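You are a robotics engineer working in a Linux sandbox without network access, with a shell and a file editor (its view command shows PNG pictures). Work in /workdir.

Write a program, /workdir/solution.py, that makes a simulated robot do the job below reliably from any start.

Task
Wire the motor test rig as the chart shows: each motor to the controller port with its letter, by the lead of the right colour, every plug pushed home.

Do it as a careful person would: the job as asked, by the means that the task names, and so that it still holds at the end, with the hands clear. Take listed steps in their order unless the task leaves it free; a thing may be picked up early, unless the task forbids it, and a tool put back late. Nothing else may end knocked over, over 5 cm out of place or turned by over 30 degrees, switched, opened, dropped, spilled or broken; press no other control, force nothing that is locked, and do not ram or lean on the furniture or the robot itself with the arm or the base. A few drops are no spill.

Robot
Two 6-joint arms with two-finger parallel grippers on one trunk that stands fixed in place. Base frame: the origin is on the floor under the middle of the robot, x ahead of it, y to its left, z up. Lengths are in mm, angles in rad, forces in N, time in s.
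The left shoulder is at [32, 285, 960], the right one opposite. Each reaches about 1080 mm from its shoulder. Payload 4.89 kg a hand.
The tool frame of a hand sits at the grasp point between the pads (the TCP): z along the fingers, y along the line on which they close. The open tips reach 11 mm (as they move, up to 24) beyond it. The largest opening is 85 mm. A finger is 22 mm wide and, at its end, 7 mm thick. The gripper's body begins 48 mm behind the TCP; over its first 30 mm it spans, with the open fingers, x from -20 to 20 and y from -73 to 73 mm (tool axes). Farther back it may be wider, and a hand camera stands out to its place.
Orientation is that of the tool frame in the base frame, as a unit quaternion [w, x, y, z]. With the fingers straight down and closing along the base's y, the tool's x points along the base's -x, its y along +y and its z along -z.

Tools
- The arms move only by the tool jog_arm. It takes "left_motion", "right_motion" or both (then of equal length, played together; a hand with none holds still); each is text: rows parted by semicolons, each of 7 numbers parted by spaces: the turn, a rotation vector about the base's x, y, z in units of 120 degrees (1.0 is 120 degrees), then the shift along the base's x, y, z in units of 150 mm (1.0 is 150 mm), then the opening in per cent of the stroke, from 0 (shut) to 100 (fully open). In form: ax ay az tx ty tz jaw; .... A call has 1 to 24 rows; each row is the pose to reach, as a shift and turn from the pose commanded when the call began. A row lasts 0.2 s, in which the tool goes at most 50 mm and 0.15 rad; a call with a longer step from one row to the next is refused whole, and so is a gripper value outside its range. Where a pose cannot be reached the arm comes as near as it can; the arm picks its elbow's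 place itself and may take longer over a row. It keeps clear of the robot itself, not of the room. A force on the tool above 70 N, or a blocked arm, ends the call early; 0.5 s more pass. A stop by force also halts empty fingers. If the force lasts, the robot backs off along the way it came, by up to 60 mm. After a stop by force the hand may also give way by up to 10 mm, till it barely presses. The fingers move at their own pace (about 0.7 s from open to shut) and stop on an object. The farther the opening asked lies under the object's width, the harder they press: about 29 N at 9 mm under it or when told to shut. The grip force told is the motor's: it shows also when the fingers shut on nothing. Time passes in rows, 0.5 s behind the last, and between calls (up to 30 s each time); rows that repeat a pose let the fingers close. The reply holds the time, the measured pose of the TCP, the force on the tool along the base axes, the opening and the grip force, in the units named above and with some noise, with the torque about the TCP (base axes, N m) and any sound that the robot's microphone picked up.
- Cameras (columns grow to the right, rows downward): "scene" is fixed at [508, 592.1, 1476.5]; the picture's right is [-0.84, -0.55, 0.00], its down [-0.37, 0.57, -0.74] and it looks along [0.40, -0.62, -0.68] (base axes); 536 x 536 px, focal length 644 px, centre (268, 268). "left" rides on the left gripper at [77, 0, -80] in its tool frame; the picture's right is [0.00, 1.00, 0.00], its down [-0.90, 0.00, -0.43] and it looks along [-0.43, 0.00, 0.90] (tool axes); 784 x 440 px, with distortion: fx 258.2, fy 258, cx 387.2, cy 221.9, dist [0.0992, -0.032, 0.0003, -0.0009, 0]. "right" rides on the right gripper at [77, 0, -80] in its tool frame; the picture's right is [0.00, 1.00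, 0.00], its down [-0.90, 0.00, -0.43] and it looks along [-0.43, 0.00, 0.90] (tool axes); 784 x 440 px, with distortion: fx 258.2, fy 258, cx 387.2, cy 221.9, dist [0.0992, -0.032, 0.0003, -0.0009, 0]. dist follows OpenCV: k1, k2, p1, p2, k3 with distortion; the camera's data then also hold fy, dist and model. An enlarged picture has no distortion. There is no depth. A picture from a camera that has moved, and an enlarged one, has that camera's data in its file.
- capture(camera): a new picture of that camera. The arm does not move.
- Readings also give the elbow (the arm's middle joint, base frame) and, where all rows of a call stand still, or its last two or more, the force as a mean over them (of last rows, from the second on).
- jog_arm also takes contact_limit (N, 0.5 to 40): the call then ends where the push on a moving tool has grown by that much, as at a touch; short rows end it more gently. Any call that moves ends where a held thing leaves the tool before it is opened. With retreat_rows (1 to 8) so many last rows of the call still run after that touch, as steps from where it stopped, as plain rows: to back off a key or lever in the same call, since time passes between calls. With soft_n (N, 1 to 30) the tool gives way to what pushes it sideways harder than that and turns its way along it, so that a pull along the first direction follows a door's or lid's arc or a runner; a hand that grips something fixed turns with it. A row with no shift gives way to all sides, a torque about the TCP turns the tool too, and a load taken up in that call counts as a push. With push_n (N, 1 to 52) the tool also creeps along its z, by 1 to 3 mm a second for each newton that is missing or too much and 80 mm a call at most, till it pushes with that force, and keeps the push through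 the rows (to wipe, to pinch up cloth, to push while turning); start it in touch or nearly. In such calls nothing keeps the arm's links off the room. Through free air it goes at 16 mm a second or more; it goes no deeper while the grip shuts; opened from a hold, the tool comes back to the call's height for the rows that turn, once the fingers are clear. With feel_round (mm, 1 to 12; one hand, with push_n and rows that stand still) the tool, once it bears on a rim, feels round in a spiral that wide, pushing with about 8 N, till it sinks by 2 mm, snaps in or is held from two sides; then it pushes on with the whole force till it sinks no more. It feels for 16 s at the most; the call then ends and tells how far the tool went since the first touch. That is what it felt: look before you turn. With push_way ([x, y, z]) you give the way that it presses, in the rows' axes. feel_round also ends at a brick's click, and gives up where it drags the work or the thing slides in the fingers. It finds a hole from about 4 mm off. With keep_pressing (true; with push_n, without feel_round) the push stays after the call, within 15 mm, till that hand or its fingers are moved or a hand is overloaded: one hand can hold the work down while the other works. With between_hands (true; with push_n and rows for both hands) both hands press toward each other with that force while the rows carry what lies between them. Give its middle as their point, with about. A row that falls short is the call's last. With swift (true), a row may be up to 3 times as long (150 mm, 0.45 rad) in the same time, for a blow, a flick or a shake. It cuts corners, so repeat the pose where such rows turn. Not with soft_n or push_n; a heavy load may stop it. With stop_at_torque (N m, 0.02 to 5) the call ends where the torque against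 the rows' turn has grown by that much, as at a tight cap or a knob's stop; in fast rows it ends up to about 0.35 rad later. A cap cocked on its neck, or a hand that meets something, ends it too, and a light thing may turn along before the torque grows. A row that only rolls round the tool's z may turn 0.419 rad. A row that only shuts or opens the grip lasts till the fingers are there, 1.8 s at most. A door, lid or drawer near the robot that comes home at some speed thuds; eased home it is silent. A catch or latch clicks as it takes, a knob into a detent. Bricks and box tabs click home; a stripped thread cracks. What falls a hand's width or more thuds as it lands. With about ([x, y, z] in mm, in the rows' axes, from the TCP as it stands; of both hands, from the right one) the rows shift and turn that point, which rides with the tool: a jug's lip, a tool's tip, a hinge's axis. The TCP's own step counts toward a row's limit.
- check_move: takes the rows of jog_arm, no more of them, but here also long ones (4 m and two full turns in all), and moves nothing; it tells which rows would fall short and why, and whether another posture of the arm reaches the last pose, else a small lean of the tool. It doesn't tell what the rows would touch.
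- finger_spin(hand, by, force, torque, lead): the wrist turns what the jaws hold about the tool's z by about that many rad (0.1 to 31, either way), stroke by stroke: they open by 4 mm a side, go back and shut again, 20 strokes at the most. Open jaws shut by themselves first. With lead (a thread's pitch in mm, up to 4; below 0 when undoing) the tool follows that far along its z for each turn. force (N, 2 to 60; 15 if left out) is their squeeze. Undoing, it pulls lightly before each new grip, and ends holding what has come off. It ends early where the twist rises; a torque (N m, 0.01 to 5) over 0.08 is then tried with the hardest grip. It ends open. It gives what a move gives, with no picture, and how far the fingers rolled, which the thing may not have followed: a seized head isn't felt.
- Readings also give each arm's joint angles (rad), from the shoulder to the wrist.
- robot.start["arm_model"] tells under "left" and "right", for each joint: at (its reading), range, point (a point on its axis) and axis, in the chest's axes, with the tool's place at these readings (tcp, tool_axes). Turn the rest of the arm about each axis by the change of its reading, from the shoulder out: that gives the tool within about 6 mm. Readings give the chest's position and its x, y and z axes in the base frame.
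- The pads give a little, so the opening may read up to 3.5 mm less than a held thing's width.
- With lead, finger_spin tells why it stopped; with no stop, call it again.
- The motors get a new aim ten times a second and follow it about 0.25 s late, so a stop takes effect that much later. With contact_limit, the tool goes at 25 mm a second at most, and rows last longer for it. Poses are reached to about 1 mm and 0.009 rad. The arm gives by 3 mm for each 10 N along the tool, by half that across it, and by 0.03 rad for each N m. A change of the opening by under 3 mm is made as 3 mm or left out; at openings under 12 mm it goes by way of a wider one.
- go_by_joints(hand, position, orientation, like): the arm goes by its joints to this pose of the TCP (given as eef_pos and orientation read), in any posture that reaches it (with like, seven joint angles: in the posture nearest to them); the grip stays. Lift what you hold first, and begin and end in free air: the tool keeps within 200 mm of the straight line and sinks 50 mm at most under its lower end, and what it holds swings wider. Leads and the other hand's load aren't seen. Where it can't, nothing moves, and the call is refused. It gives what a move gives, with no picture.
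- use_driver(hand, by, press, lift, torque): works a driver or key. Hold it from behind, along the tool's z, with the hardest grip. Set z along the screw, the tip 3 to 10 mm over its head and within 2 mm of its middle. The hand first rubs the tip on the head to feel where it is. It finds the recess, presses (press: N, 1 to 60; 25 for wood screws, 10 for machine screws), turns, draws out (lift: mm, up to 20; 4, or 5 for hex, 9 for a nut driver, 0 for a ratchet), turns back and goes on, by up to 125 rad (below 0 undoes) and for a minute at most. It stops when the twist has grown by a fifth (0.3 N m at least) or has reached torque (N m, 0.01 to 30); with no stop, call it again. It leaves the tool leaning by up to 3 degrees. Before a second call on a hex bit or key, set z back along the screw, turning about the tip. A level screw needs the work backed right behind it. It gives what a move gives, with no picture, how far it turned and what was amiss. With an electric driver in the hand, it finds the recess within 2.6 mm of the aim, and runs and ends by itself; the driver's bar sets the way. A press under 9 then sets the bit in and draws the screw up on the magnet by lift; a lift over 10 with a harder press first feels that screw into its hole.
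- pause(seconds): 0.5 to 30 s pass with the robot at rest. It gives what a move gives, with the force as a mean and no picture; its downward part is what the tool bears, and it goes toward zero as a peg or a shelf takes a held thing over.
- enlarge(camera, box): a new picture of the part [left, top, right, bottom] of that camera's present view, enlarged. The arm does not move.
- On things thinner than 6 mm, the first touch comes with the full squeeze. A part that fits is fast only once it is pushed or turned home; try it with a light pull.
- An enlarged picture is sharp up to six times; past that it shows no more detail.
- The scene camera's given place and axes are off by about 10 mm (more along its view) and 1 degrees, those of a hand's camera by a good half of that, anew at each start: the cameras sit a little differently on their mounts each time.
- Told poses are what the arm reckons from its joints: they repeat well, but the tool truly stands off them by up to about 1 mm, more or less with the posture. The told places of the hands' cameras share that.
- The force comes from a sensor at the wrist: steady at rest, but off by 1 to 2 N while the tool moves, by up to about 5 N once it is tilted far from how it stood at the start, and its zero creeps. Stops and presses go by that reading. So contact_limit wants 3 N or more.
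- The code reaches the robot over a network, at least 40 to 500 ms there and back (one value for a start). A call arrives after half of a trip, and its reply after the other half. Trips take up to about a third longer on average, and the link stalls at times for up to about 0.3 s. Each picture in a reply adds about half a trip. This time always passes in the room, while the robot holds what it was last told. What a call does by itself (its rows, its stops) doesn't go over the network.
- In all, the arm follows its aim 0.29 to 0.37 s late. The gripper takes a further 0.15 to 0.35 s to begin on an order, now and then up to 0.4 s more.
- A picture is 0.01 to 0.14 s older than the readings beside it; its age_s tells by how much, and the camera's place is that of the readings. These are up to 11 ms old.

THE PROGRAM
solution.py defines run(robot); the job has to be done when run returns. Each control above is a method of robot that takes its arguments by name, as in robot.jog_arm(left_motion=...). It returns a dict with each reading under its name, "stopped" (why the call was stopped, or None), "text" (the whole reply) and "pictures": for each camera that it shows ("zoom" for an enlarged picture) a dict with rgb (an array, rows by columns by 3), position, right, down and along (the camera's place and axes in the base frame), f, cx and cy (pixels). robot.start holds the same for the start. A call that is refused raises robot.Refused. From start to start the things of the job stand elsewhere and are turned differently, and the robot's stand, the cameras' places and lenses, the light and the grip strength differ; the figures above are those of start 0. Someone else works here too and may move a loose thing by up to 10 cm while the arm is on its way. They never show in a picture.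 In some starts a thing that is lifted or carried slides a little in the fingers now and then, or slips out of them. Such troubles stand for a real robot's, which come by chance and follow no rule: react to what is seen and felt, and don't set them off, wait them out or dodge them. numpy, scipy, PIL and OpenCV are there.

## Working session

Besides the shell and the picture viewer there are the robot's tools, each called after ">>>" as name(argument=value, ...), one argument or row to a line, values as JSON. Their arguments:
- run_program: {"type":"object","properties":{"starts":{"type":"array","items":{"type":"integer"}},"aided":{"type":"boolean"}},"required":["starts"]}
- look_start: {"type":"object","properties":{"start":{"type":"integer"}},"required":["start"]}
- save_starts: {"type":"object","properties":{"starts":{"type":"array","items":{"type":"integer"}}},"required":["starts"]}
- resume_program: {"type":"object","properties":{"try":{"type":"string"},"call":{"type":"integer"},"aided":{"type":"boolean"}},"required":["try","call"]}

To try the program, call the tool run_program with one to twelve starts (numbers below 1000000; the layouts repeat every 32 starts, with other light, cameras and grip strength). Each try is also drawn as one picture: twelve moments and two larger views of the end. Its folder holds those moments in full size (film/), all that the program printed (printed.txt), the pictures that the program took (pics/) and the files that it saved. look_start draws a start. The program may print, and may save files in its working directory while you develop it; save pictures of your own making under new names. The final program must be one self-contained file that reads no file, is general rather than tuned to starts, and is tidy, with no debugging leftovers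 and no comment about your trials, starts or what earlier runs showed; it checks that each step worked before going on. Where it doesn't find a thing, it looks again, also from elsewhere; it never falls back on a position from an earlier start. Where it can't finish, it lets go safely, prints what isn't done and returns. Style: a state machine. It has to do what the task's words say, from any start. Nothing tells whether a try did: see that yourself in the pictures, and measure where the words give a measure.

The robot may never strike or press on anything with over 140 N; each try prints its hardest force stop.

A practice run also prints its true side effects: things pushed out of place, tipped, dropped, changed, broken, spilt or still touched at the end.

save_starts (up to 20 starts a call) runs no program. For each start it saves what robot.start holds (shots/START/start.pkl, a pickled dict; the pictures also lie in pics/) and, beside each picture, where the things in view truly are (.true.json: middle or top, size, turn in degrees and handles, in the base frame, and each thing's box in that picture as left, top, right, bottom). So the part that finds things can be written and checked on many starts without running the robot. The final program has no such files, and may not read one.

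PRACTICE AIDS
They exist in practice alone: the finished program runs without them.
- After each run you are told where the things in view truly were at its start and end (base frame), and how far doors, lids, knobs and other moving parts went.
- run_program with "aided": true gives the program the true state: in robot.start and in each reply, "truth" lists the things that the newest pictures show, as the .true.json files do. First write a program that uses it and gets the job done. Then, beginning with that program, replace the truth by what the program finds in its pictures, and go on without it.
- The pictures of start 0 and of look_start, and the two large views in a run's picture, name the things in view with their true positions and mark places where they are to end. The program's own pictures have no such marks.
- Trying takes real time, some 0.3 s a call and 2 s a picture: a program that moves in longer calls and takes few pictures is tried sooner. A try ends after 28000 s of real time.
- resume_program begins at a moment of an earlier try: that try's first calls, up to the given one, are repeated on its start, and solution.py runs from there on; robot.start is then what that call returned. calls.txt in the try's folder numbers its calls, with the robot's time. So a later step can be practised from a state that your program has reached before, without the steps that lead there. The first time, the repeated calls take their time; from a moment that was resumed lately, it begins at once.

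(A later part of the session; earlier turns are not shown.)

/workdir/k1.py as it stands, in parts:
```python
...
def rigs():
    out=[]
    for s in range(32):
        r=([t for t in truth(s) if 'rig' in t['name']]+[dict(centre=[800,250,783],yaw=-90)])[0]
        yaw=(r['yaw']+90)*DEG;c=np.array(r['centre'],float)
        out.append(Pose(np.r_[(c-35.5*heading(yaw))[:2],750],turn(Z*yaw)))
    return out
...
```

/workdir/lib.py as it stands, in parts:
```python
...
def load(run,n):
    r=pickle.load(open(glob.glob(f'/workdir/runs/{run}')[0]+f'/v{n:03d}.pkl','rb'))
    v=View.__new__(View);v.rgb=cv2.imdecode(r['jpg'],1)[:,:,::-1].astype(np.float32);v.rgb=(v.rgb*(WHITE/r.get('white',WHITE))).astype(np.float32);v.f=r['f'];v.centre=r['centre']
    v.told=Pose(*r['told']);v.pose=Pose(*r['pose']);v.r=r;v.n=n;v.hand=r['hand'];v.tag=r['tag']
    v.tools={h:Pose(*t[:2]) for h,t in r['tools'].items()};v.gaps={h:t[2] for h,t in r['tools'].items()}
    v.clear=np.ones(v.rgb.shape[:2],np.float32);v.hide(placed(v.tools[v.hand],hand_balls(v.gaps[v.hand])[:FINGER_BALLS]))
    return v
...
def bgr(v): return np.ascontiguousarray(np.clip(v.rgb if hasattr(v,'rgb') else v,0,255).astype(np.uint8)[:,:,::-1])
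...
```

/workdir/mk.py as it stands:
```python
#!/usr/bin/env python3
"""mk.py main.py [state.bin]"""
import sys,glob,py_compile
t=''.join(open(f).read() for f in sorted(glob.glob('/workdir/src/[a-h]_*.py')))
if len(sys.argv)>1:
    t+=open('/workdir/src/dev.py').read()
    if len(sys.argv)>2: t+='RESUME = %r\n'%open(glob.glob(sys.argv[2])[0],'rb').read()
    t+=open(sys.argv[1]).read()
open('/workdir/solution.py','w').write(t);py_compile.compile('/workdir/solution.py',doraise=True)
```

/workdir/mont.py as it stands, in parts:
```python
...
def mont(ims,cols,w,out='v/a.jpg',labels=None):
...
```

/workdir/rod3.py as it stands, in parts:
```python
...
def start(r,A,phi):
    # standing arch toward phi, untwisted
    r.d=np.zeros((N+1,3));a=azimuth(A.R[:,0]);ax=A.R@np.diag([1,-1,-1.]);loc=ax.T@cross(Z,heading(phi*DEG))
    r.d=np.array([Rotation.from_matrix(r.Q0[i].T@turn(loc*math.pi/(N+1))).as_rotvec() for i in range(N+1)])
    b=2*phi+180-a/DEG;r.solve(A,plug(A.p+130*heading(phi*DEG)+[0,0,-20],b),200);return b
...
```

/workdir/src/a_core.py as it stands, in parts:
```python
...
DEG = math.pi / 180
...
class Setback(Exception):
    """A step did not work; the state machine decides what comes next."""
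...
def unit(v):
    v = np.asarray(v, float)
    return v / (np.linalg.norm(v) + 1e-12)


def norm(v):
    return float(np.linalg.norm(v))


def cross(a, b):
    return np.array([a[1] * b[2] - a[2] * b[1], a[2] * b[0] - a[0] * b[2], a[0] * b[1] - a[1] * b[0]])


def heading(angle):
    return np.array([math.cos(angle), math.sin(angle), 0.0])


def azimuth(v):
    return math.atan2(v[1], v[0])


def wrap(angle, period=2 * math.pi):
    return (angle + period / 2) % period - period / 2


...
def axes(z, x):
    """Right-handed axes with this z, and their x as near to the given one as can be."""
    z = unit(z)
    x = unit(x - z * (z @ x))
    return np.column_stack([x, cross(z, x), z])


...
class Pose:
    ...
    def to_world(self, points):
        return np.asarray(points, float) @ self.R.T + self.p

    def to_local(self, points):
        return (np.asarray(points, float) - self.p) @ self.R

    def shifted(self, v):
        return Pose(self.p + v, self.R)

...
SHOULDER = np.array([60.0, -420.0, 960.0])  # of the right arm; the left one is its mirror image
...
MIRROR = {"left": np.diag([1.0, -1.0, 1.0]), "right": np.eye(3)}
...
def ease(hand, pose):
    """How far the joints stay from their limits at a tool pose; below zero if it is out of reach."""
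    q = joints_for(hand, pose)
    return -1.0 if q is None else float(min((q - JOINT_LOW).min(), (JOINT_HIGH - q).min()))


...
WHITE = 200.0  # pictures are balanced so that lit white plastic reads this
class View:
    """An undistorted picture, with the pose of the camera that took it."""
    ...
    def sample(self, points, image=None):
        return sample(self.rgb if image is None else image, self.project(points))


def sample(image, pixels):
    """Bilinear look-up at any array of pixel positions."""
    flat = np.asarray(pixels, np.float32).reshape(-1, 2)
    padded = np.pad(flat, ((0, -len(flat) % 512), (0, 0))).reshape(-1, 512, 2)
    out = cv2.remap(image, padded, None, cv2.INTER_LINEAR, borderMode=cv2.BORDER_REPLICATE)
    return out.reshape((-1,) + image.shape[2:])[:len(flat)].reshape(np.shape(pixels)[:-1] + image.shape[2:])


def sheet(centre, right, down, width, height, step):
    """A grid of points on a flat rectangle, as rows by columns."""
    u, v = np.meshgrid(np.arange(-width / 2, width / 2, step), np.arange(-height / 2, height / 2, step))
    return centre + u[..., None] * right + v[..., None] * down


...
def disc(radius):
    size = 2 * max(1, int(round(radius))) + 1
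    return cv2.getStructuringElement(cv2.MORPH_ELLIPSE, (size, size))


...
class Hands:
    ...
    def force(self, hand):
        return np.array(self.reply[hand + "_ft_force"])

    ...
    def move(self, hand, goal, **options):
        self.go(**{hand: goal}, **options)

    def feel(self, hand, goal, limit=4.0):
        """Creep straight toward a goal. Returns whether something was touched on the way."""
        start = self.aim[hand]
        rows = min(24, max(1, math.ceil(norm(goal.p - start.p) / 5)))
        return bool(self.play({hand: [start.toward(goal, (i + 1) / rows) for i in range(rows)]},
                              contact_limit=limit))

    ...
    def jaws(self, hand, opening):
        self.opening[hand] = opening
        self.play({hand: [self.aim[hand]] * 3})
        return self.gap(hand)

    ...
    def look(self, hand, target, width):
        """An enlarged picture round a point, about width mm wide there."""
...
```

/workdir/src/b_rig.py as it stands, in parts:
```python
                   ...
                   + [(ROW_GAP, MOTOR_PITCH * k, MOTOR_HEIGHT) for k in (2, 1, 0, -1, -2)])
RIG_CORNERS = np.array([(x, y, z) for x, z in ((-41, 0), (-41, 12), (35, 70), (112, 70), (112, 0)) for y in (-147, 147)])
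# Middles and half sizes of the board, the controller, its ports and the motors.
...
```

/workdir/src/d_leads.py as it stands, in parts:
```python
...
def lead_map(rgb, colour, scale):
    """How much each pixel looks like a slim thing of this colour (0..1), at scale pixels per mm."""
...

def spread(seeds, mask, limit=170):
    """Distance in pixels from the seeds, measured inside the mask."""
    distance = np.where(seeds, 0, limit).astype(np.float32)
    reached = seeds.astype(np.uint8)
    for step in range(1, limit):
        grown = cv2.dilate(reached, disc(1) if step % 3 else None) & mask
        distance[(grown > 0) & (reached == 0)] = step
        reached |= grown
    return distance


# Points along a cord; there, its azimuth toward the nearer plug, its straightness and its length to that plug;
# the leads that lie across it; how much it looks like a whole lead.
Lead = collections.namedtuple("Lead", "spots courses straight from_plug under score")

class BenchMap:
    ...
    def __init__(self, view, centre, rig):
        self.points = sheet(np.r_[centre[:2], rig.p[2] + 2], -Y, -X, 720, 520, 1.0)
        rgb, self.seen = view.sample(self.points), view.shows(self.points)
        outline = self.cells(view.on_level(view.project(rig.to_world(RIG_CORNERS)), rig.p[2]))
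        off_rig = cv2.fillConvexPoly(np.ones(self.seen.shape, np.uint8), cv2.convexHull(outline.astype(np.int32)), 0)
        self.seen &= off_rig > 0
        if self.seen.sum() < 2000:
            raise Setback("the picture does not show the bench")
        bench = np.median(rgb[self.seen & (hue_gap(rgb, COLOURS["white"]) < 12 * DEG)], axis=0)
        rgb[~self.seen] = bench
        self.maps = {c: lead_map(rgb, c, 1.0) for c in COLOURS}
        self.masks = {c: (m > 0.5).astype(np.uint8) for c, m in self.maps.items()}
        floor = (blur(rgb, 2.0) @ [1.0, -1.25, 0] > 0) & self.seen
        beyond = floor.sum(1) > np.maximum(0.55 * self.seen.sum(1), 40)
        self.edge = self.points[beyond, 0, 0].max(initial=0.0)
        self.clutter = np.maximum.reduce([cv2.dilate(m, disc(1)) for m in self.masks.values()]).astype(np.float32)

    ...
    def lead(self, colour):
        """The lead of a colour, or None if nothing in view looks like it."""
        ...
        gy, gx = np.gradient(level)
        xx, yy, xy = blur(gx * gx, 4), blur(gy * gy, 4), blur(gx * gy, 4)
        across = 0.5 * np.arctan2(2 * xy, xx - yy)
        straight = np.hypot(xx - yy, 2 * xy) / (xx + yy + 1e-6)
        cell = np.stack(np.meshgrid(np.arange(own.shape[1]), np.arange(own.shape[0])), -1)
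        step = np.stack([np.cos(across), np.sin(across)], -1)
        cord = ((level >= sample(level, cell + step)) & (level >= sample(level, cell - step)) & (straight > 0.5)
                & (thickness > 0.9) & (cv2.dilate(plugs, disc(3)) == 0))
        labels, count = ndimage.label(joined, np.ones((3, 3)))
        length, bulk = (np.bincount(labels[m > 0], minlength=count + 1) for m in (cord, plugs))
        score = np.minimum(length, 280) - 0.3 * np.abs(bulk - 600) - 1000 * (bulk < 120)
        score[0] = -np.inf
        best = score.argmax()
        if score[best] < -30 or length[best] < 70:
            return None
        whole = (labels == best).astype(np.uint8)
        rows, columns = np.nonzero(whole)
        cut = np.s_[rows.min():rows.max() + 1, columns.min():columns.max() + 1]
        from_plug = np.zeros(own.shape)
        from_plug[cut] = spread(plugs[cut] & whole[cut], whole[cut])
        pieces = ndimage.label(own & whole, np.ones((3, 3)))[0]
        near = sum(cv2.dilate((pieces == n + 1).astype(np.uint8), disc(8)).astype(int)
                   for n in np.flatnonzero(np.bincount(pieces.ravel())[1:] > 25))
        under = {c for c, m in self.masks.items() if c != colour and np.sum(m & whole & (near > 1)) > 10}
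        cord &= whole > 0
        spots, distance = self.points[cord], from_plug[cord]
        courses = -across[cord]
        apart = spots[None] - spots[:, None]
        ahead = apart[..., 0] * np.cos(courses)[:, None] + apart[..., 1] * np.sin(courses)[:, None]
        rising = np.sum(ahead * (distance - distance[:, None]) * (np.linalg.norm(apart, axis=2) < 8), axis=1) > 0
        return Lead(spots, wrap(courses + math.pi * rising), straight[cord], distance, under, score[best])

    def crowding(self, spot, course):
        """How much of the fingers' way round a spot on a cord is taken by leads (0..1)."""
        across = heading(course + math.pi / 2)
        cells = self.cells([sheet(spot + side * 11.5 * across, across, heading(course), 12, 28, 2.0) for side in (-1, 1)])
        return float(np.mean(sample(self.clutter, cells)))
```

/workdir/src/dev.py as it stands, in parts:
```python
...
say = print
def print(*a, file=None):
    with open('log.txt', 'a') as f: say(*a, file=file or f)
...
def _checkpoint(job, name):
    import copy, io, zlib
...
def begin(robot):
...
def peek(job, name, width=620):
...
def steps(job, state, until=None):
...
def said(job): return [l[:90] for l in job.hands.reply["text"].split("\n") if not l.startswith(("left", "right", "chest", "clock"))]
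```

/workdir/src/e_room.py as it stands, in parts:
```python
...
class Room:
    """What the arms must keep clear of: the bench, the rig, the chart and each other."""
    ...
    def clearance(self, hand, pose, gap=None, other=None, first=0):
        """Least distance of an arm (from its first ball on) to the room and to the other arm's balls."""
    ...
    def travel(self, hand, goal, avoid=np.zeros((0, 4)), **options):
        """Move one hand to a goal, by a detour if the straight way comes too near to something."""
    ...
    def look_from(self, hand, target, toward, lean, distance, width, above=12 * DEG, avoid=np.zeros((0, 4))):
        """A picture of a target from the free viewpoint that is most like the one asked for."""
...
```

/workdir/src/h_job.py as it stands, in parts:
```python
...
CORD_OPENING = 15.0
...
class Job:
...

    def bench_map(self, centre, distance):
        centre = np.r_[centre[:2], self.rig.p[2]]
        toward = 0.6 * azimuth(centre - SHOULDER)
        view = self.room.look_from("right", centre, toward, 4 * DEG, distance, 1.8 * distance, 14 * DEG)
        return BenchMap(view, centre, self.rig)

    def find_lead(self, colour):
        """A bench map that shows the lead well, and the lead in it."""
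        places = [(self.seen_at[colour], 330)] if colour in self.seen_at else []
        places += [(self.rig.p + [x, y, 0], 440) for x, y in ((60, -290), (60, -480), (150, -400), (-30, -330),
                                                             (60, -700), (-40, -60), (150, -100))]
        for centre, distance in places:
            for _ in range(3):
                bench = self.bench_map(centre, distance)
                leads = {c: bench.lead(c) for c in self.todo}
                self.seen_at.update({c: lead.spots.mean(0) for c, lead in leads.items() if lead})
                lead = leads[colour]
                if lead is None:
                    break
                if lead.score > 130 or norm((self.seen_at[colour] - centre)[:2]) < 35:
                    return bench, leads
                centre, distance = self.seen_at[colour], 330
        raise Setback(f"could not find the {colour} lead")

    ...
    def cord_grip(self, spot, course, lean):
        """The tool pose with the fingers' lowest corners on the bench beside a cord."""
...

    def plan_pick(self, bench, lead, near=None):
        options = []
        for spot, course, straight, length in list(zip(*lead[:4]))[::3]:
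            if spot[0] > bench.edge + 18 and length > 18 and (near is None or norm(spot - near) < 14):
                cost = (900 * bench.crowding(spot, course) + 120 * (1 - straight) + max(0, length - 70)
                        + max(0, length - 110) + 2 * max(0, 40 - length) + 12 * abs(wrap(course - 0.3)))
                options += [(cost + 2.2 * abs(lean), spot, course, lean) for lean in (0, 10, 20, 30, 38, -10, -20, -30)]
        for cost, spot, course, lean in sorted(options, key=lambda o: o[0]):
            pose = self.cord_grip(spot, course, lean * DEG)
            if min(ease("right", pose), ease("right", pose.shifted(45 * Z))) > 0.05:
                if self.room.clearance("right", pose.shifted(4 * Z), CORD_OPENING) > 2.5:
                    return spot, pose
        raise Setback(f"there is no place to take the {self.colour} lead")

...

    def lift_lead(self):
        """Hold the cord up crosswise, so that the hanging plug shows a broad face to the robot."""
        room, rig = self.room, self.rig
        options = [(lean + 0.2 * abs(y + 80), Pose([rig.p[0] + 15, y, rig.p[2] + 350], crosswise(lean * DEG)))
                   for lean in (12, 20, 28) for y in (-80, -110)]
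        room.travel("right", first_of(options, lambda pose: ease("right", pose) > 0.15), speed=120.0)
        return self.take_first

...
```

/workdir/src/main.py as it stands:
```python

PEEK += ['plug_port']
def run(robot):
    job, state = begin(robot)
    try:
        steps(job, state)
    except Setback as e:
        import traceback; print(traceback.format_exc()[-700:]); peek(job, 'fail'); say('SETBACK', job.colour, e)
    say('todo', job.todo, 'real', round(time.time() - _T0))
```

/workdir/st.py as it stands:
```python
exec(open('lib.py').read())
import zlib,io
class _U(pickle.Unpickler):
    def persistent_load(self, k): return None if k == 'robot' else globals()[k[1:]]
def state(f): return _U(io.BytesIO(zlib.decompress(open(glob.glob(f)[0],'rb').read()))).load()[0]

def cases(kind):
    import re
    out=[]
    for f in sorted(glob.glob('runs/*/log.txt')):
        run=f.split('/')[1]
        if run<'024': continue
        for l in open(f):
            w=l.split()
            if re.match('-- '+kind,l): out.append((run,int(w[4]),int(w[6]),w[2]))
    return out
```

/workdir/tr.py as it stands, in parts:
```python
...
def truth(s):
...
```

View /workdir/v/a.jpg

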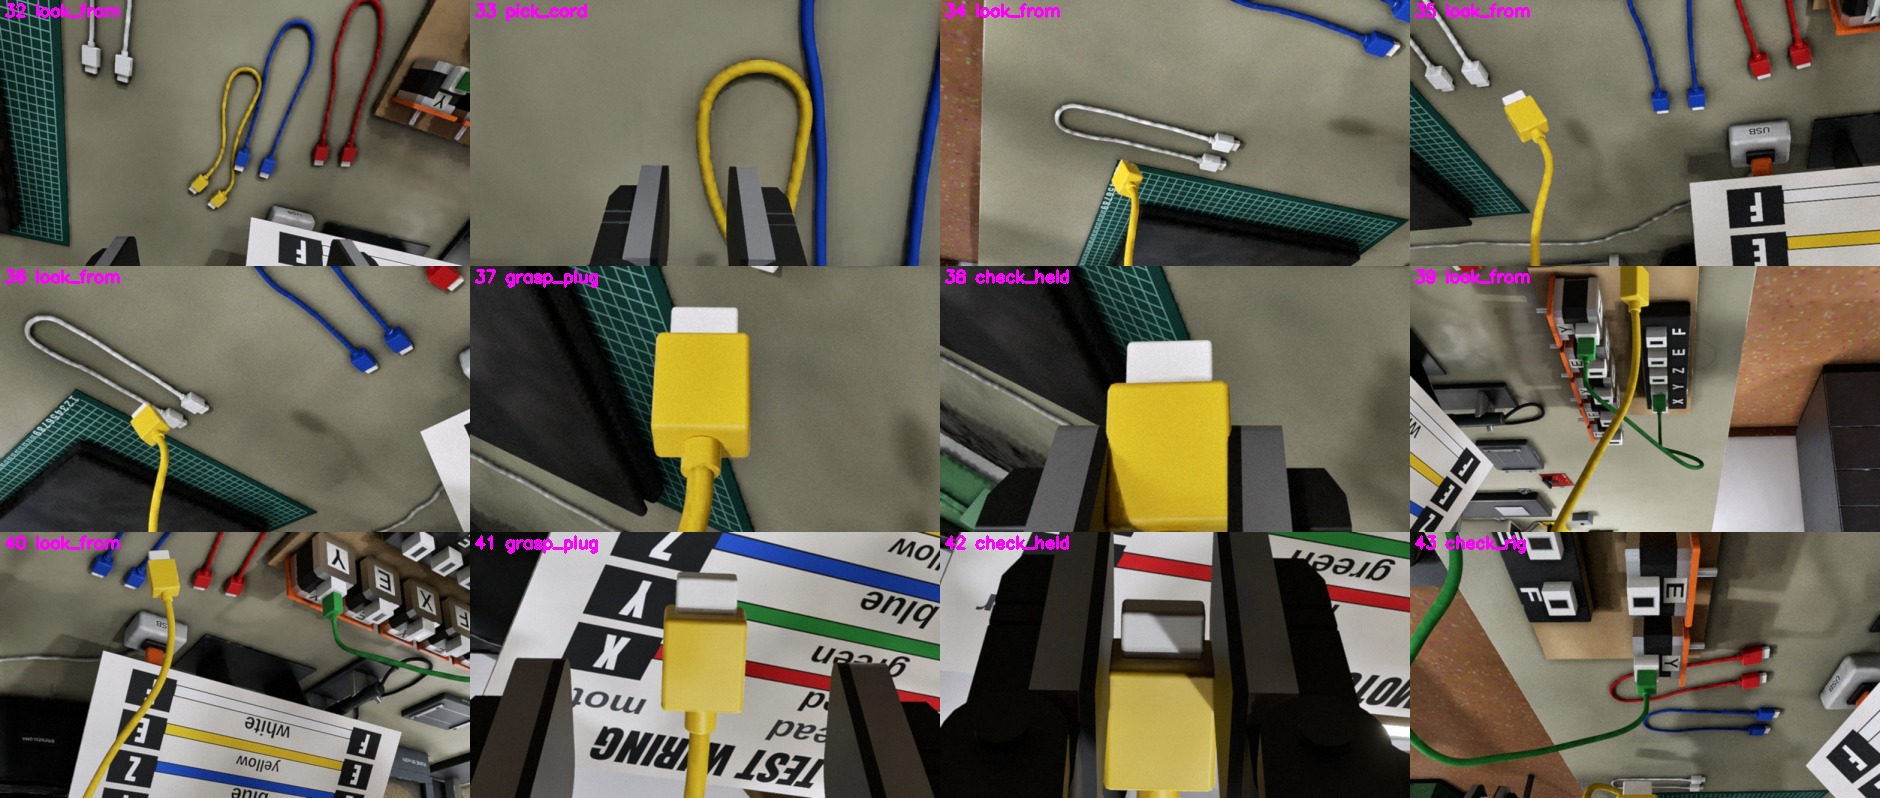

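```bash
cd /workdir && cat k1.py k6.py k7.py k10.py pv.py pk.py lg.py tr.py; ls runs
```

```text
exec(open('lib.py').read())
from tr import truth
def rigs():
    out=[]
    for s in range(32):
        r=([t for t in truth(s) if 'rig' in t['name']]+[dict(centre=[800,250,783],yaw=-90)])[0]
        yaw=(r['yaw']+90)*DEG;c=np.array(r['centre'],float)
        out.append(Pose(np.r_[(c-35.5*heading(yaw))[:2],750],turn(Z*yaw)))
    return out
class H: opening={'left':30.,'right':3.}
if __name__=='__main__':
  R=rigs()
  print([(int(r.p[0]),int(r.p[1]),int(azimuth(r.R[:,0])/DEG)) for r in R])
  for s in sorted(range(32),key=lambda s:-norm(R[s].p-SHOULDER))[:4]+[min(range(32),key=lambda s:R[s].p[0]),min(range(32),key=lambda s:R[s].p[1])]:
    rig=R[s];room=Room(H,rig);room.chart=Pose(rig.p+[300,-80,200],axes(X,-Y))
    for m in (5,6,7,9):
        A=rig.to_world(SOCKETS[m]);best={}
        for psi,d,h,az,sl,ls in itertools.product((0,10,20,30,40,50),(170,),(80,),range(50,121,10),(65,80),(48,)):
            plug=Pose(np.r_[(A-d*heading(psi*DEG))[:2],750+h],axes(-Z,-heading(psi*DEG)))
            L=plug@plug_grip(ls*DEG,X)
            Rr=leaning(az*DEG,sl*DEG);Rt=Pose(plug.p+82*Z-Rr@[0,0,12],Rr)
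            c=min(room.pair_clearance(L,Rt),room.pair_clearance(L.backed(50),Rt))
            if c>3: best.setdefault((psi,d),[]).append(az)
        print(s,rig.p[:2].round(),m,{k[0]:(min(v),max(v)) for k,v in best.items()})
exec(open('t8.py').read().split("if __name__")[0])
import sys
for run in sys.argv[1:]:
    job=state(f'runs/{run}/state_*_study_chart.bin');rig=job.rig
    views=[load(run,n) for n in range(2,9)]
    for v in views: v.pose=v.told@job.hands.mount[v.hand]
    matches=[(v.hand,v,*pair_slots(v,rig)) for v in views];matches=[m for m in matches if len(m[2])>=5]
    def fr(x): return Pose(x[:3],turn(Z*x[3])@turn([x[16]/100,x[17]/100,0]))
    def misfit(x):
        s=fr(x).to_world(SOCKETS);mount={h: Pose(m[:3], turn(m[3:] / 300)) for h, m in zip(HANDS, x[4:16].reshape(2, 6))};out=[]
        for hand,view,seen,px in matches:
            view.pose=view.told@mount[hand];out.append((view.project(s[seen])-px).ravel()*(1 if hand=='left' else .3))
        return np.concatenate(out+[.15*x[4:16]])
    f=least_squares(misfit,np.r_[rig.p,azimuth(rig.R[:,0]),np.zeros(14)],loss='soft_l1',x_scale='jac')
    print(run,len(matches),rig.p,f.x[:3],'roll,pitch deg',f.x[16:]/100/DEG,'med',np.median(np.abs(f.fun)))
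exec(open('t8.py').read().split("if __name__")[0])
import re
def cord_points(views, colour, frame, half, step=4.0):
    points = frame.to_world(np.mgrid[tuple(slice(-h, h, step) for h in half)].reshape(3, -1).T)
    votes=np.zeros(len(points))
    for view in views:
        scale = view.scale(frame.p)
        tint = cv2.dilate(lead_map(view.rgb, colour, scale), disc(0.5 * step * scale))
        shown=view.shows(points)
        keep=(view.sample(points, tint) > 0.5)|~shown
        points,votes = points[keep],(votes+shown)[keep]
    return points[votes>=2],votes[votes>=2]
ims=[]
for run in ('025_start6','025_start18','025_start29'):
    job=state(f'runs/{run}/state_*_study_chart.bin');rig=job.rig
    L=[l.split() for l in open(f'runs/{run}/log.txt') if l.startswith('-- choose_lead')]
    for l in L[2:4]:
        n=int(l[6]);V=[load(run,k) for k in (n-2,n-1,n)]
        im=np.zeros((440,500+240,3),np.uint8)
        for c in ('green','yellow','red','white'):
            t=time.time();P,votes=cord_points(V,c,rig@Pose([0,-30,150],np.eye(3)),(170,230,85));P=rig.to_local(P)
            col=[int(255*x) for x in COLOURS[c][::-1]]
            for p,v in zip(P,votes):
                cv2.circle(im,(int(230-p[1]),int(220-p[0])),2 if v==3 else 0,col,-1);cv2.circle(im,(int(500+p[2]),int(220-p[0])),2 if v==3 else 0,col,-1)
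            print(run,n,c,len(P),(votes==3).sum(),round(time.time()-t,2))
        cv2.rectangle(im,(230-146,220-111),(230+146,220+41),(128,128,128))
        ims+=[cv2.resize(bgr(V[0]),(740,440)),cv2.resize(bgr(V[1]),(740,440)),im]
mont(ims[:12],3,560)
exec(open('k1.py').read().split("if __name__")[0].replace("lib.py","st.py"))
R=rigs()
held=plug_grip(36*DEG,Y).inverse()
def hang(rig):
    aside = min(rig.p[1] - 280, 10)
    options = [(abs(tilt - 50) + 0.3 * abs(x - 50) + 0.1 * abs(y - aside),
                    curling([rig.p[0] + x, y, rig.p[2] + 430], 150 * DEG, tilt * DEG) @ held.inverse())
                   for tilt in (50, 58, 66) for x in (50, 35, 20) for y in (aside, aside + 30)]
    return first_of(options, lambda pose: ease("left", pose) > 0.2)
if __name__=='__main__':
  H.opening={'left':15.,'right':60.}
  print('tool z',hang(R[0]).R.T)
  for az in (-30,-10,10,30,50,70,90,110,125):
    row=[]
    for lean in (12,18,24,30):
        ok=0;bg=[]
        for rig in R:
            room=Room(H,rig);room.chart=Pose(rig.p+[280,-80,200],axes(X,-Y))
            L=hang(rig);B=(L@held).p+[-62,22,-222]
            cord = np.array([[*(B + Z * h), 25 + 0.2 * h] for h in np.arange(0, 230, 30)])
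            pose=viewpoint(B,az*DEG,lean*DEG,300,8*DEG)
            ok+=ease('right',pose)>.06 and room.clearance('right',pose,other=np.vstack([arm_balls('left',L,15.),cord]))>25
            c=(pose@CAMERA).p;bg.append(rig.to_local(c+(B-c)*(c[2]-750)/(c[2]-B[2])))
        bg=np.array(bg);row.append(f'{ok:2d} x{bg[:,0].min():4.0f}..{bg[:,0].max():4.0f} y{bg[:,1].min():4.0f}..{bg[:,1].max():4.0f}')
    print(f'{az:4d}',' | '.join(row))
  for spin in range(-90,91,15):
    ok=0;ok2=0
    for rig in R:
        L=hang(rig);B=(L@held).p+[-62,22,-222]
        ok+=ease('left',L.turned(Z*spin*DEG,B))>.1; ok2+=ease('left',L.turned(Z*spin*DEG,(L@held).p))>.1
    print(spin,ok,ok2,end=' | ')
  print()
  for az in range(-90,91,15):
    row=[]
    for tilt,td in ((0,0),(35,90),(35,-90),(35,0),(35,180)):
      ok=0
      for rig in R:
        room=Room(H,rig);room.chart=Pose(rig.p+[280,-80,200],axes(X,-Y))
        L=hang(rig);B=(L@held).p+[-62,22,-230];other=arm_balls('left',L,15.)
        plug=Pose(B,axes(-Z,heading(az*DEG))).turned(heading((az+td)*DEG)*tilt*DEG,B)
        ok+=any(all(ease('right',p)>.05 and room.clearance('right',p,35,other)>0 for p in (plug@g,(plug@g).backed(50))) for g in [nose_grip(s*DEG,side) for s in (12,17,22) for side in (Y,-Y)])
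      row.append(ok)
    print('wide',az,row)
import sys
exec(open('lib.py').read())
run=sys.argv[1];ns=[int(x) for x in sys.argv[4:]]
A=[load(run,n) for n in ns]
mont([bgr(v) for v in A],int(sys.argv[2]),int(sys.argv[3]),labels=[f'{v.n} {v.tag}' for v in A])
import sys,glob,cv2,os
from mont import mont
fs=sorted(glob.glob(f'/workdir/runs/{sys.argv[1]}/peek_*.jpg'))
if len(sys.argv)>4: fs=fs[int(sys.argv[4]):int(sys.argv[5])]
mont([cv2.imread(f) for f in fs],int(sys.argv[2]),int(sys.argv[3]),labels=[os.path.basename(f)[5:-4] for f in fs])
import sys,re,glob
for run in sys.argv[2:]:
  for d in sorted(glob.glob(f'/workdir/runs/{run}')):
    print('==',d.split('/')[-1])
    for l in open(d+'/log.txt'):
        if re.match(sys.argv[1],l):
            l=re.sub(r'(\d\.\d\d)\d+',r'\1',l.rstrip());l=re.sub(r' +',' ',l).replace("the left tool went since the first touch: ","").replace("'stopped in row 3 (left hand): it sank and bears again, or is held from two sides; the comm'","sank")
            print(l[:170])
import json,pickle,numpy as np
def truth(s):
    T={}
    for c in ('scene','left','right'):
        for t in json.load(open(f'shots/{s}/pics/000_{c}.true.json'))['things']:
            T[(t['name'],tuple(t['centre']))]=t
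    return list(T.values())
if __name__=='__main__':
  for s in range(32):
    T=truth(s)
    r=[t for t in T if 'rig' in t['name']][0]
    d=pickle.load(open(f'shots/{s}/start.pkl','rb'))
    print(s,'rig',r['centre'],r['yaw'],r['size'],'|',' '.join(f"{t['name'][0]}({t['centre'][0]:.0f},{t['centre'][1]:.0f},{t['yaw']:.0f}{'' if abs(t['tilt']-90)<4 and t['centre'][2]<757 else ' t%d z%d'%(t['tilt'],t['centre'][2])})" for t in T if 'plug' in t['name']), set(t['name'] for t in T if 'plug' not in t['name'] and 'lead' not in t['name'] and 'rig' not in t['name']) or '', d['chest position'][2])
003_start0
004_start0
005_start0
006_start0
007_start13
007_start2
007_start7
008_start13
008_start2
008_start20
008_start7
009_start13
009_start2
010_start13
010_start2
011_start13
012_start13
013_start13
014_start13
015_start13
016_start13
017_start13
018_start13
019_start13
020_start13
021_start13
022_start13
023_start13
024_start13
024_start2
024_start20
024_start5
025_start18
025_start19
025_start27
025_start29
025_start4
025_start6
```

```bash
cd /workdir && cat mont.py && cat > k11.py <<'E'
exec(open('k1.py').read().split("if __name__")[0])
R=rigs();ims=[];labels=[]
for s in (0,1,5,7,8,14,15,21,28):
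    d=pickle.load(open(f'shots/{s}/start.pkl','rb'))
    p=d['pictures']['scene']
    v=View(p,np.zeros(3),Pose(np.zeros(3),np.eye(3)),np.full(3,WHITE))
    rig=R[s]
    pts=sheet(rig.to_world([80,-170,2]),-rig.R[:,1],-rig.R[:,0],520,400,1.0)
    ims.append(bgr(v.sample(pts)));labels.append(str(s))
    print(s,[(rig.to_local(t['centre']).round(),t['tilt']) for t in truth(s) if t['name']=='red plug'],[ (t['centre'][2],t.get('tilt')) for t in truth(s) if 'rig' in t['name']])
mont(ims,3,560,labels=labels)
E
python3 k11.py
```

```text
import sys,pickle,cv2,numpy as np
def mont(ims,cols,w,out='v/a.jpg',labels=None):
    t=[]
    for k,i in enumerate(ims):
        i=cv2.resize(i,(w,round(i.shape[0]*w/i.shape[1])),interpolation=cv2.INTER_AREA if i.shape[1]>w else cv2.INTER_CUBIC)
        if labels: cv2.putText(i,str(labels[k]),(4,16),0,0.55,(255,0,255),2)
        t.append(i)
    rows=[]
    for k in range(0,len(t),cols):
        r=t[k:k+cols];h=max(i.shape[0] for i in r)
        r=[np.pad(i,((0,h-i.shape[0]),(0,0),(0,0))) for i in r]+[np.zeros((h,w,3),np.uint8)]*(cols-len(r))
        rows.append(np.hstack(r))
    cv2.imwrite(out,np.vstack(rows),[cv2.IMWRITE_JPEG_QUALITY,92])
if __name__=='__main__':
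    d=pickle.load(open(sys.argv[1],'rb'));ks=sys.argv[4:] or list(d)
    mont([np.ascontiguousarray(d[k]['rgb'][:,:,::-1]) for k in ks],int(sys.argv[2]),int(sys.argv[3]),labels=ks)
0 [(array([ 159., -143.,    5.]), 92), (array([ 151., -176.,    5.]), 90)] [(784.0, 0)]
1 [(array([ 133., -171.,    5.]), 90), (array([ 124., -204.,    5.]), 90)] [(784.0, 0)]
5 [(array([194., -71.,   5.]), 90), (array([ 188., -104.,    5.]), 90)] [(784.0, 0)]
7 [(array([  65., -201.,    5.]), 90), (array([  49., -232.,    5.]), 90)] [(784.0, 0)]
8 [(array([ 177., -118.,    5.]), 90), (array([ 175., -152.,    5.]), 90)] [(784.0, 0)]
14 [(array([ 109., -214.,    5.]), 90), (array([  85., -239.,    5.]), 90)] [(784.0, 0)]
15 [(array([ 233., -104.,    5.]), 90), (array([ 224., -137.,    5.]), 90)] [(784.0, 0)]
21 [(array([ 138., -202.,    5.]), 90), (array([ 125., -234.,    5.]), 90)] [(783.0, 0)]
28 [(array([ 168., -187.,    5.]), 90), (array([ 151., -216.,    5.]), 90)] [(784.0, 0)]
```

View /workdir/v/a.jpg

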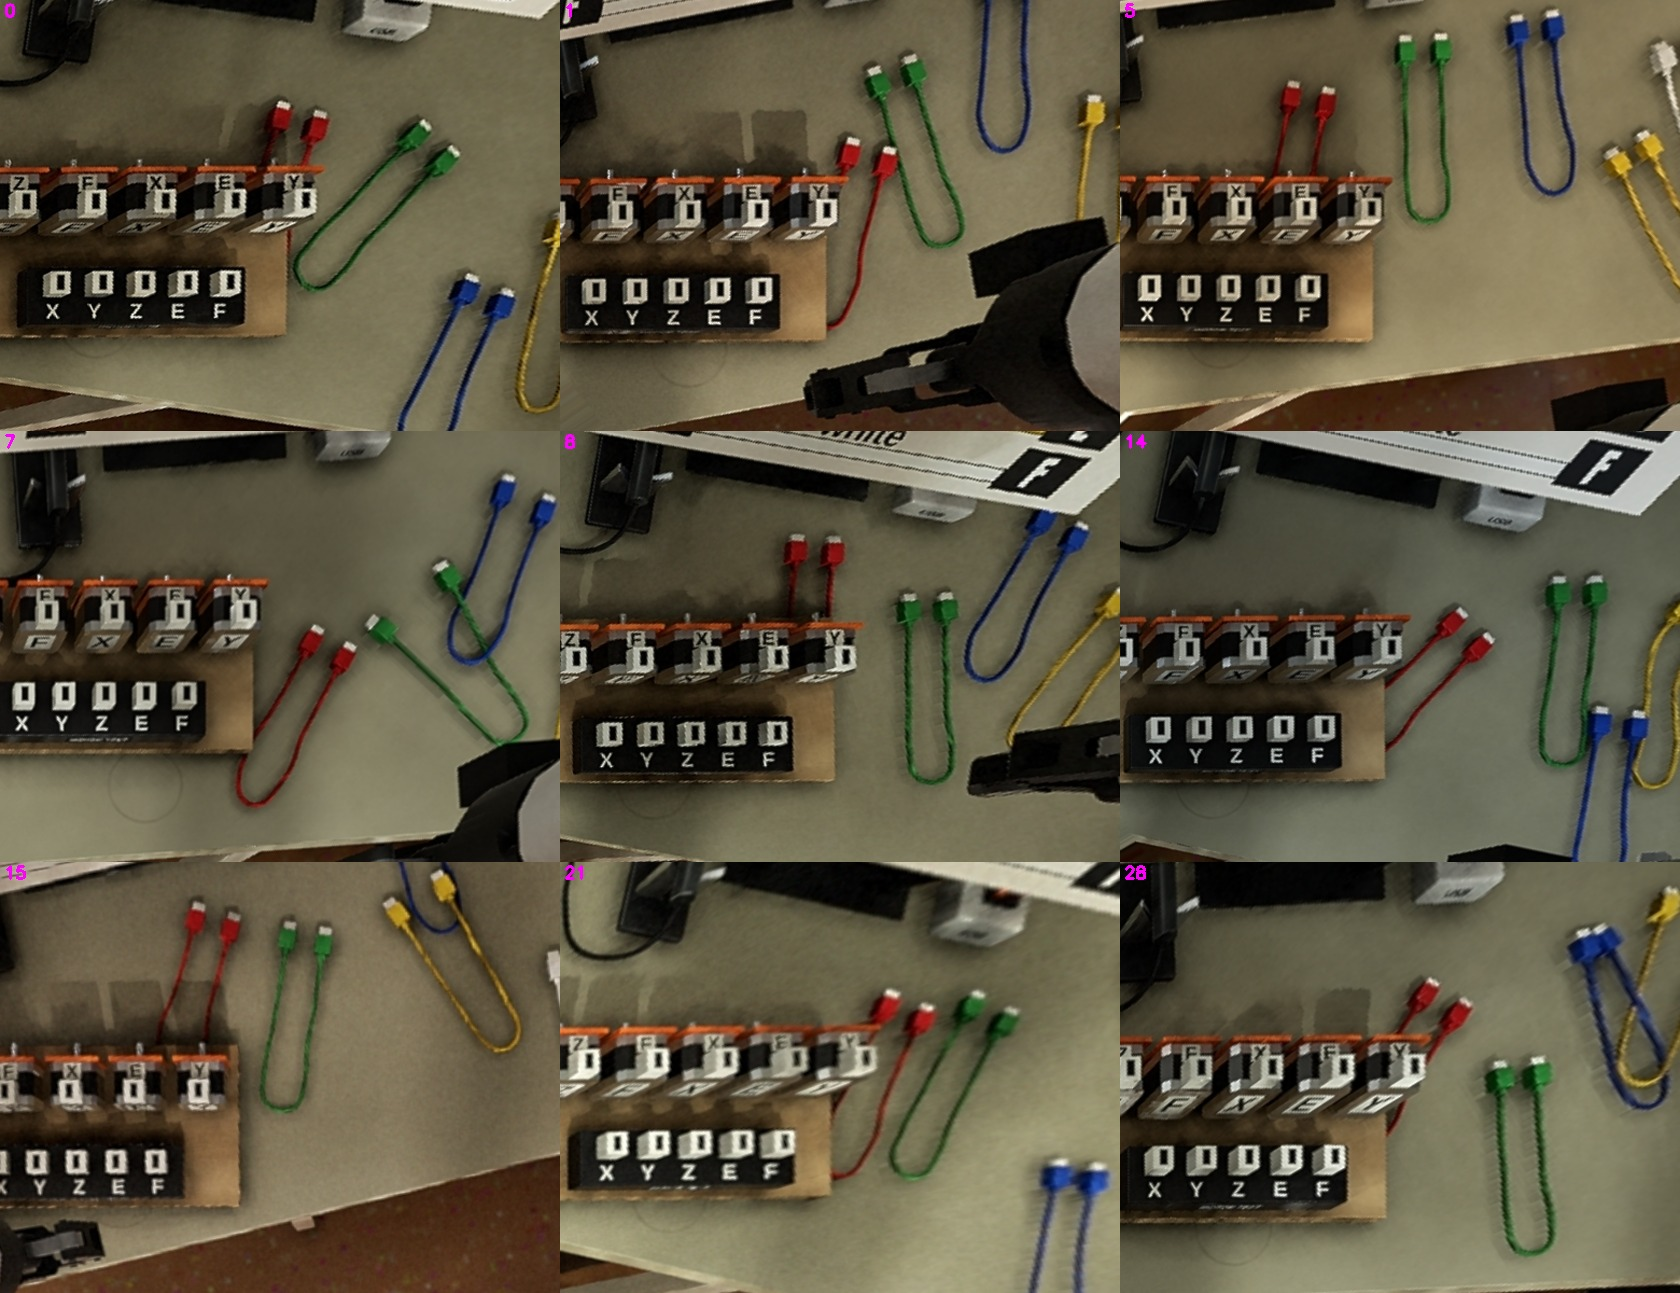

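```bash
cd /workdir && cat > k12.py <<'E'
exec(open('k1.py').read().split("if __name__")[0].replace("lib.py","st.py"))
R=rigs()
import re
for f in sorted(glob.glob('runs/02[45]*/state_*_choose_lead.bin')):
    if f.split('/')[1] in globals().setdefault('S',set()): continue
    S.add(f.split('/')[1]);j=state(f);print(f.split('/')[1],j.room.chart.p-j.rig.p,azimuth(j.room.chart.R[:,2])/DEG, j.room.chart.R[:,1],j.room.chart.p)
class J(Job):
    def __init__(s,room): s.room=room
for s in (0,1,5,7,8,14,15,21,28):
    rig=R[s];room=Room(H,rig);room.chart=Pose(rig.p+[280,-80,200],axes(X,-Y));j=J(room)
    P=[t for t in truth(s) if t['name']=='red plug']
    a,b=[np.array(t['centre']) for t in P];c=azimuth(a-b)+math.pi/2
    if math.cos(c)<0:c+=math.pi
    for t in P:
        row=[]
        for back in (0,26,32,40):
            spot=np.array(t['centre'])-back*heading(c)
            best=max((min(room.clearance('right',j.cord_grip(spot,c,l*DEG).shifted(12*Z),15),300*ease('right',j.cord_grip(spot,c,l*DEG).shifted(45*Z))),l) for l in (0,10,20,30,-10,-20))
            row.append('%5.1f %3d'%best)
        print(s,rig.to_local(t['centre']).round(),round(wrap(c)/DEG),' | '.join(row))
E
python3 k12.py
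```

```text
024_start13 [266.29 -65.03 175.08] -0.02904852448505503 [-0.47  0.   -0.88] [1108.42  270.27  923.09]
024_start2 [288.8  -45.82 175.42] 0.05209163451069226 [-0.47 -0.   -0.88] [957.97 170.86 923.85]
024_start20 [272.85 -85.58 175.66] 0.028289485019654875 [-0.47 -0.   -0.88] [1107.42  170.13  925.31]
024_start5 [289.68 -66.66 173.86] 0.2276182785817394 [-0.47  0.01 -0.88] [1108.32  171.24  923.31]
025_start18 [ 267.16 -115.11  174.86] -0.2560025461692722 [-0.47  0.   -0.88] [1058.04  169.78  923.66]
025_start19 [278.87 -91.5  174.68] 0.03988450322362282 [-0.47 -0.   -0.88] [1108.37  169.55  923.48]
025_start27 [275.35 -64.73 176.11] -0.21443778438845 [-0.47 -0.   -0.88] [1057.98  271.17  924.86]
025_start29 [ 242.89 -106.42  175.28] -0.27530340283327653 [-0.47  0.   -0.88] [1057.39   69.2   924.16]
025_start4 [252.96 -69.72 174.83] -0.027690953061184683 [-0.47 -0.   -0.88] [1007.97  219.88  923.66]
025_start6 [282.64 -96.76 175.1 ] 0.40127168636916455 [-0.47 -0.   -0.88] [1058.     70.62  923.98]
0 [ 159. -143.    5.] -5  -7.5  30 |  11.2  20 |   6.3  20 |   0.3  20
0 [ 151. -176.    5.] -5   8.4  20 |   5.2  20 |   1.4  20 |  -5.6  20
1 [ 133. -171.    5.] -24  13.0  10 |  -1.9  10 |  -7.9  10 | -15.2   0
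1 [ 124. -204.    5.] -24  13.6  20 |  13.0  10 |  13.0  10 |  13.0 -10
5 [194. -71.   5.] -17 -300.0  30 | -300.0  30 | -300.0  30 | -300.0  30
5 [ 188. -104.    5.] -17 -300.0  30 | -300.0  30 | -300.0  30 | -300.0  30
7 [  65. -201.    5.] -32 -300.0  30 | -300.0  30 | -300.0  30 | -300.0  30
7 [  49. -232.    5.] -32 -300.0  30 | -300.0  30 | -300.0  30 | -300.0  30
8 [ 177. -118.    5.] 7 -12.3  30 |   8.5  20 |  10.7  20 |   8.0  20
8 [ 175. -152.    5.] 7  13.6  20 |  13.6  20 |  13.6  20 |  13.0  10
14 [ 109. -214.    5.] -32  13.6  20 |  10.3  20 |  13.0  10 |   9.9  10
14 [  85. -239.    5.] -32  14.0  30 |  14.0  30 |  14.0  30 |  13.6  20
15 [ 233. -104.    5.] -28 -300.0  30 | -300.0  30 | -300.0  30 | -10.9  30
15 [ 224. -137.    5.] -28  -4.4  30 |   7.6  20 |  12.3  20 |   9.0  20
21 [ 138. -202.    5.] -8 -300.0  30 | -300.0  30 | -300.0  30 | -300.0  30
21 [ 125. -234.    5.] -8 -300.0  30 | -300.0  30 | -300.0  30 | -300.0  30
28 [ 168. -187.    5.] -34   8.6  20 |  13.0  10 |  13.0  10 |  13.0  10
28 [ 151. -216.    5.] -34  13.6  20 |  13.6  20 |  13.6  20 |  13.6  20
```

```bash
cd /workdir && cp -r src src_025 && python3 - <<'E'
import re
def sub(f,a,b):
    t=open(f).read();assert t.count(a)==1,(f,a,t.count(a));open(f,'w').write(t.replace(a,b))
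sub('src/b_rig.py','''RIG_CORNERS = np.array([(x, y, z) for x, z in ((-41, 0), (-41, 12), (35, 70), (112, 70), (112, 0)) for y in (-147, 147)])''',
'''RIG_CORNERS = np.array([(x, y, z) for x, z in ((-41, 0), (-41, 12), (45, 70), (100, 66), (112, 42), (112, 0))
                        for y in (-147, 147)])''')
f='src/d_leads.py'
sub(f,'''# the leads that lie across it; how much it looks like a whole lead.
Lead = collections.namedtuple("Lead", "spots courses straight from_plug under score")''','''# the leads that lie across it and those that it touches; whether it reaches the rig; how much it looks like a lead.
Lead = collections.namedtuple("Lead", "spots courses straight from_plug under touching pinned score")''')
sub(f,'''        off_rig = cv2.fillConvexPoly(np.ones(self.seen.shape, np.uint8), cv2.convexHull(outline.astype(np.int32)), 0)
        self.seen &= off_rig > 0
''','''        self.rig = cv2.fillConvexPoly(np.zeros(self.seen.shape, np.uint8), cv2.convexHull(outline.astype(np.int32)), 1)
        self.seen &= self.rig == 0
''')
sub(f,'''        labels, count = ndimage.label(joined, np.ones((3, 3)))
''','''        labels, count = ndimage.label(joined | cv2.dilate(self.rig, disc(3)), np.ones((3, 3)))
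''')
sub(f,'''        if score[best] < -30 or length[best] < 70:
            return None
        whole = (labels == best).astype(np.uint8)
''','''        pinned = bool(np.any(labels[self.rig > 0] == best))
        if score[best] < -30 or length[best] < (25 if pinned else 70):
            return None
        whole = (labels == best) & joined
''')
sub(f,'''        cord &= whole > 0
''','''        touching = {c for c, m in self.masks.items() if c != colour and np.sum(m & cv2.dilate(whole, disc(4))) > 10}
        cord &= (whole > 0) & (from_plug < FAR)
''')
sub(f,'''distance, under, score[best])''','''distance, under, touching, pinned,
                    score[best])''')
sub(f,'def spread(seeds, mask, limit=170):','FAR = 170  # no point of a cord is farther from a plug\n\n\ndef spread(seeds, mask):')
sub(f,'np.where(seeds, 0, limit)','np.where(seeds, 0, FAR)')
sub(f,'range(1, limit)','range(1, FAR)')
f='src/h_job.py'
sub(f,'''    def bench_map(self, centre, distance):
        centre = np.r_[centre[:2], self.rig.p[2]]
        toward = 0.6 * azimuth(centre - SHOULDER)
        view = self.room.look_from("right", centre, toward, 4 * DEG, distance, 1.8 * distance, 14 * DEG)''','''    def bench_map(self, hand, centre, distance):
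        centre = np.r_[centre[:2], self.rig.p[2]]
        toward = 0.6 * azimuth(centre - MIRROR[hand] @ SHOULDER)
        view = self.room.look_from(hand, centre, toward, 4 * DEG, distance, 1.8 * distance, 14 * DEG)''')
sub(f,'bench = self.bench_map(centre, distance)','bench = self.bench_map("right", centre, distance)')
t=open(f).read()
a=t.index('    def plan_pick');b=t.index('    def lift_lead')
t=t[:a]+'''    def plan_pick(self, hand, bench, lead):
        options = []
        for spot, course, straight, length in list(zip(*lead[:4]))[::3]:
            if spot[0] > bench.edge + 18 and length > 13:
                cost = (900 * bench.crowding(spot, course) + 120 * (1 - straight) + max(0, length - 70)
                        + max(0, length - 110) + 2 * max(0, 40 - length) + 12 * abs(wrap(course - 0.3)))
                options += [(cost + 2.2 * abs(lean), spot, course, lean) for lean in (0, 10, 20, 30, 38, -10, -20, -30)]
        for cost, spot, course, lean in sorted(options, key=lambda o: o[0]):
            pose = self.cord_grip(spot, course, lean * DEG)
            if min(ease(hand, pose), ease(hand, pose.shifted(45 * Z))) > 0.05:
                if self.room.clearance(hand, pose.shifted(4 * Z), CORD_OPENING) > 2.5:
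                    return spot, pose
        raise Setback(f"there is no place to take the {self.colour} lead")

    def grip_cord(self, hand):
        hands, room = self.hands, self.room
        spot, pose = self.plan_pick(hand, self.bench, self.lead)
        hands.opening[hand] = CORD_OPENING
        room.travel(hand, pose.shifted(45 * Z), rest=2)
        view = hands.look(hand, spot, 160)
        across = pose.R[:, 1]
        strip = lead_map(view.sample(sheet(spot, across, cross(Z, across), 80, 80, 1.0)), self.colour, 1.0)
        profile = strip[35:46, 32:49].mean(0)
        if profile.max() < 0.35:
            raise Setback(f"the {self.colour} lead is no longer where it was")
        weights = profile ** 2 * (np.abs(np.arange(17) - profile.argmax()) < 4)
        pose = pose.shifted(across * (weights @ np.arange(-8, 9) / weights.sum()))
        hands.move(hand, pose.shifted(11 * Z), speed=90.0)
        if not hands.feel(hand, pose.shifted(-8 * Z)):
            raise Setback("the fingers did not meet the bench")
        height = hands.aim[hand].p[2] - pose.p[2]
        print("touch", height, weights @ np.arange(-8, 9) / weights.sum(), "lean", math.acos(-pose.R[2, 2]) / DEG, hands.force(hand), self.rig.to_local(spot))
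        hands.move(hand, hands.aim[hand].shifted(0.7 * Z))
        gap = hands.jaws(hand, 0.0)
        print("gap", gap, hands.force(hand))
        if not 1.2 < hands.gap(hand) < 5.5:
            raise Setback(f"the fingers missed the {self.colour} cord")

    def pick_cord(self):
        self.grip_cord("right")
        self.hands.move("right", self.hands.aim["right"].shifted(45 * Z), speed=90.0)
        return self.lift_lead

'''+t[b:]
open(f,'w').write(t)
E
cat > k12.py <<'E'
exec(open('k1.py').read().split("if __name__")[0].replace("lib.py","st.py"))
R=rigs()
class J(Job):
    def __init__(s,room): s.room=room
for s in (0,1,5,7,8,14,15,21,28):
    rig=R[s];room=Room(H,rig);room.chart=Pose(rig.p+[270,-80,175],axes([.88,0,-.47],-Y));j=J(room)
    P=[t for t in truth(s) if t['name']=='red plug']
    a,b=[np.array(t['centre']) for t in P];c=azimuth(a-b)+math.pi/2
    if math.cos(c)<0:c+=math.pi
    for t in P:
        row=[]
        for back in (0,26,32,40,60):
            spot=np.array(t['centre'])-back*heading(c)
            best=max((min(room.clearance('left',j.cord_grip(spot,c,l*DEG).shifted(12*Z),15),300*ease('left',j.cord_grip(spot,c,l*DEG).shifted(45*Z))),l) for l in (0,10,20,30,-10,-20))
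            row.append('%5.1f %3d'%best)
        print(s,rig.to_local(t['centre']).round(),round(wrap(c)/DEG),' | '.join(row))
E
python3 k12.py
```

```text
0 [ 159. -143.    5.] -5   7.4  20 |  13.0  10 |  12.2  10 |   5.9  10 |  -9.5   0
0 [ 151. -176.    5.] -5  13.6  20 |  13.0  10 |  10.5  10 |   2.9  10 | -14.7   0
1 [ 133. -171.    5.] -24  13.0  10 |  -1.4   0 |  -7.3   0 | -15.2   0 | -17.0  30
1 [ 124. -204.    5.] -24  13.6  20 |  13.0  10 |  13.0  10 |  11.9   0 |   9.3 -10
5 [194. -71.   5.] -17  11.6  20 |   7.4  20 |  13.0  10 |  13.0  10 |  13.0  10
5 [ 188. -104.    5.] -17   9.3  20 |   7.4  20 |  13.0  10 |  13.0  10 |   8.7  10
7 [  65. -201.    5.] -32  13.6  20 |  10.3   0 |  10.1 -10 |  10.4  30 |  14.0  30
7 [  49. -232.    5.] -32  14.0  30 |  14.0  30 |  14.0  30 |  14.0  30 |  14.0  30
8 [ 177. -118.    5.] 7   7.4  20 |  13.0  10 |  13.0  10 |  13.0  10 |   1.0   0
8 [ 175. -152.    5.] 7   3.6  20 |  13.6  20 |  13.6  20 |  13.0  10 |   1.6   0
14 [ 109. -214.    5.] -32  13.6  20 |  13.0  10 |  13.0  10 |  13.0 -10 |   1.5 -10
14 [  85. -239.    5.] -32  14.0  30 |  14.0  30 |  14.0  30 |  13.6  20 |  13.0  10
15 [ 233. -104.    5.] -28   0.6  30 |  13.5  20 |  13.4  20 |  12.6  20 |  13.0  10
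15 [ 224. -137.    5.] -28  -4.4  30 |  13.4  20 |  12.3  20 |   9.0  20 |  13.0  10
21 [ 138. -202.    5.] -8  13.6  20 |  13.0  10 |  13.0  10 |  10.7   0 |   4.4 -10
21 [ 125. -234.    5.] -8  14.0  30 |  14.0  30 |  14.0  30 |  14.0  30 |  14.0  30
28 [ 168. -187.    5.] -34  13.0  10 |  13.0  10 |  13.0  10 |  13.0  10 |  10.1  10
28 [ 151. -216.    5.] -34  13.6  20 |  13.6  20 |  13.6  20 |  13.6  20 |  13.0 -10
```

```bash
cd /workdir && cat > src/probe7.py <<'E'

def run(robot):
    job, state = begin(robot)
    try:
        steps(job, state, 'choose_lead')
        hands, room = job.hands, job.room
        job.bench = job.bench_map('left', job.rig.to_world([110, -190, 0]), 330)
        leads = {c: job.bench.lead(c) for c in job.todo}
        print({c: l and (l.pinned, round(l.score), l.under, l.touching, len(l.spots)) for c, l in leads.items()})
        job.colour = 'red'; job.lead = leads['red']
        job.grip_cord('left')
        _checkpoint(job, 'lift_lead')
        way = job.rig.R @ unit([0, -0.55, 0.83])
        f0 = hands.force('left'); out = []
        for k in range(14):
            t = hands.feel('left', hands.aim['left'].shifted(20 * way), 35)
            out.append(round(norm(hands.force('left') - f0), 1)); print(k, t, hands.force('left') - f0, hands.gap('left'), said(job))
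            if k in (2, 5, 9, 13): peek(job, 'pull%02d' % k)
            if t: break
        say(out, hands.gap('left'))
    except Setback as e:
        import traceback; print(traceback.format_exc()[-700:]); peek(job, 'fail'); say('SETBACK', job.colour, e)
E
./mk.py src/probe7.py
```

```text
(no output)
```

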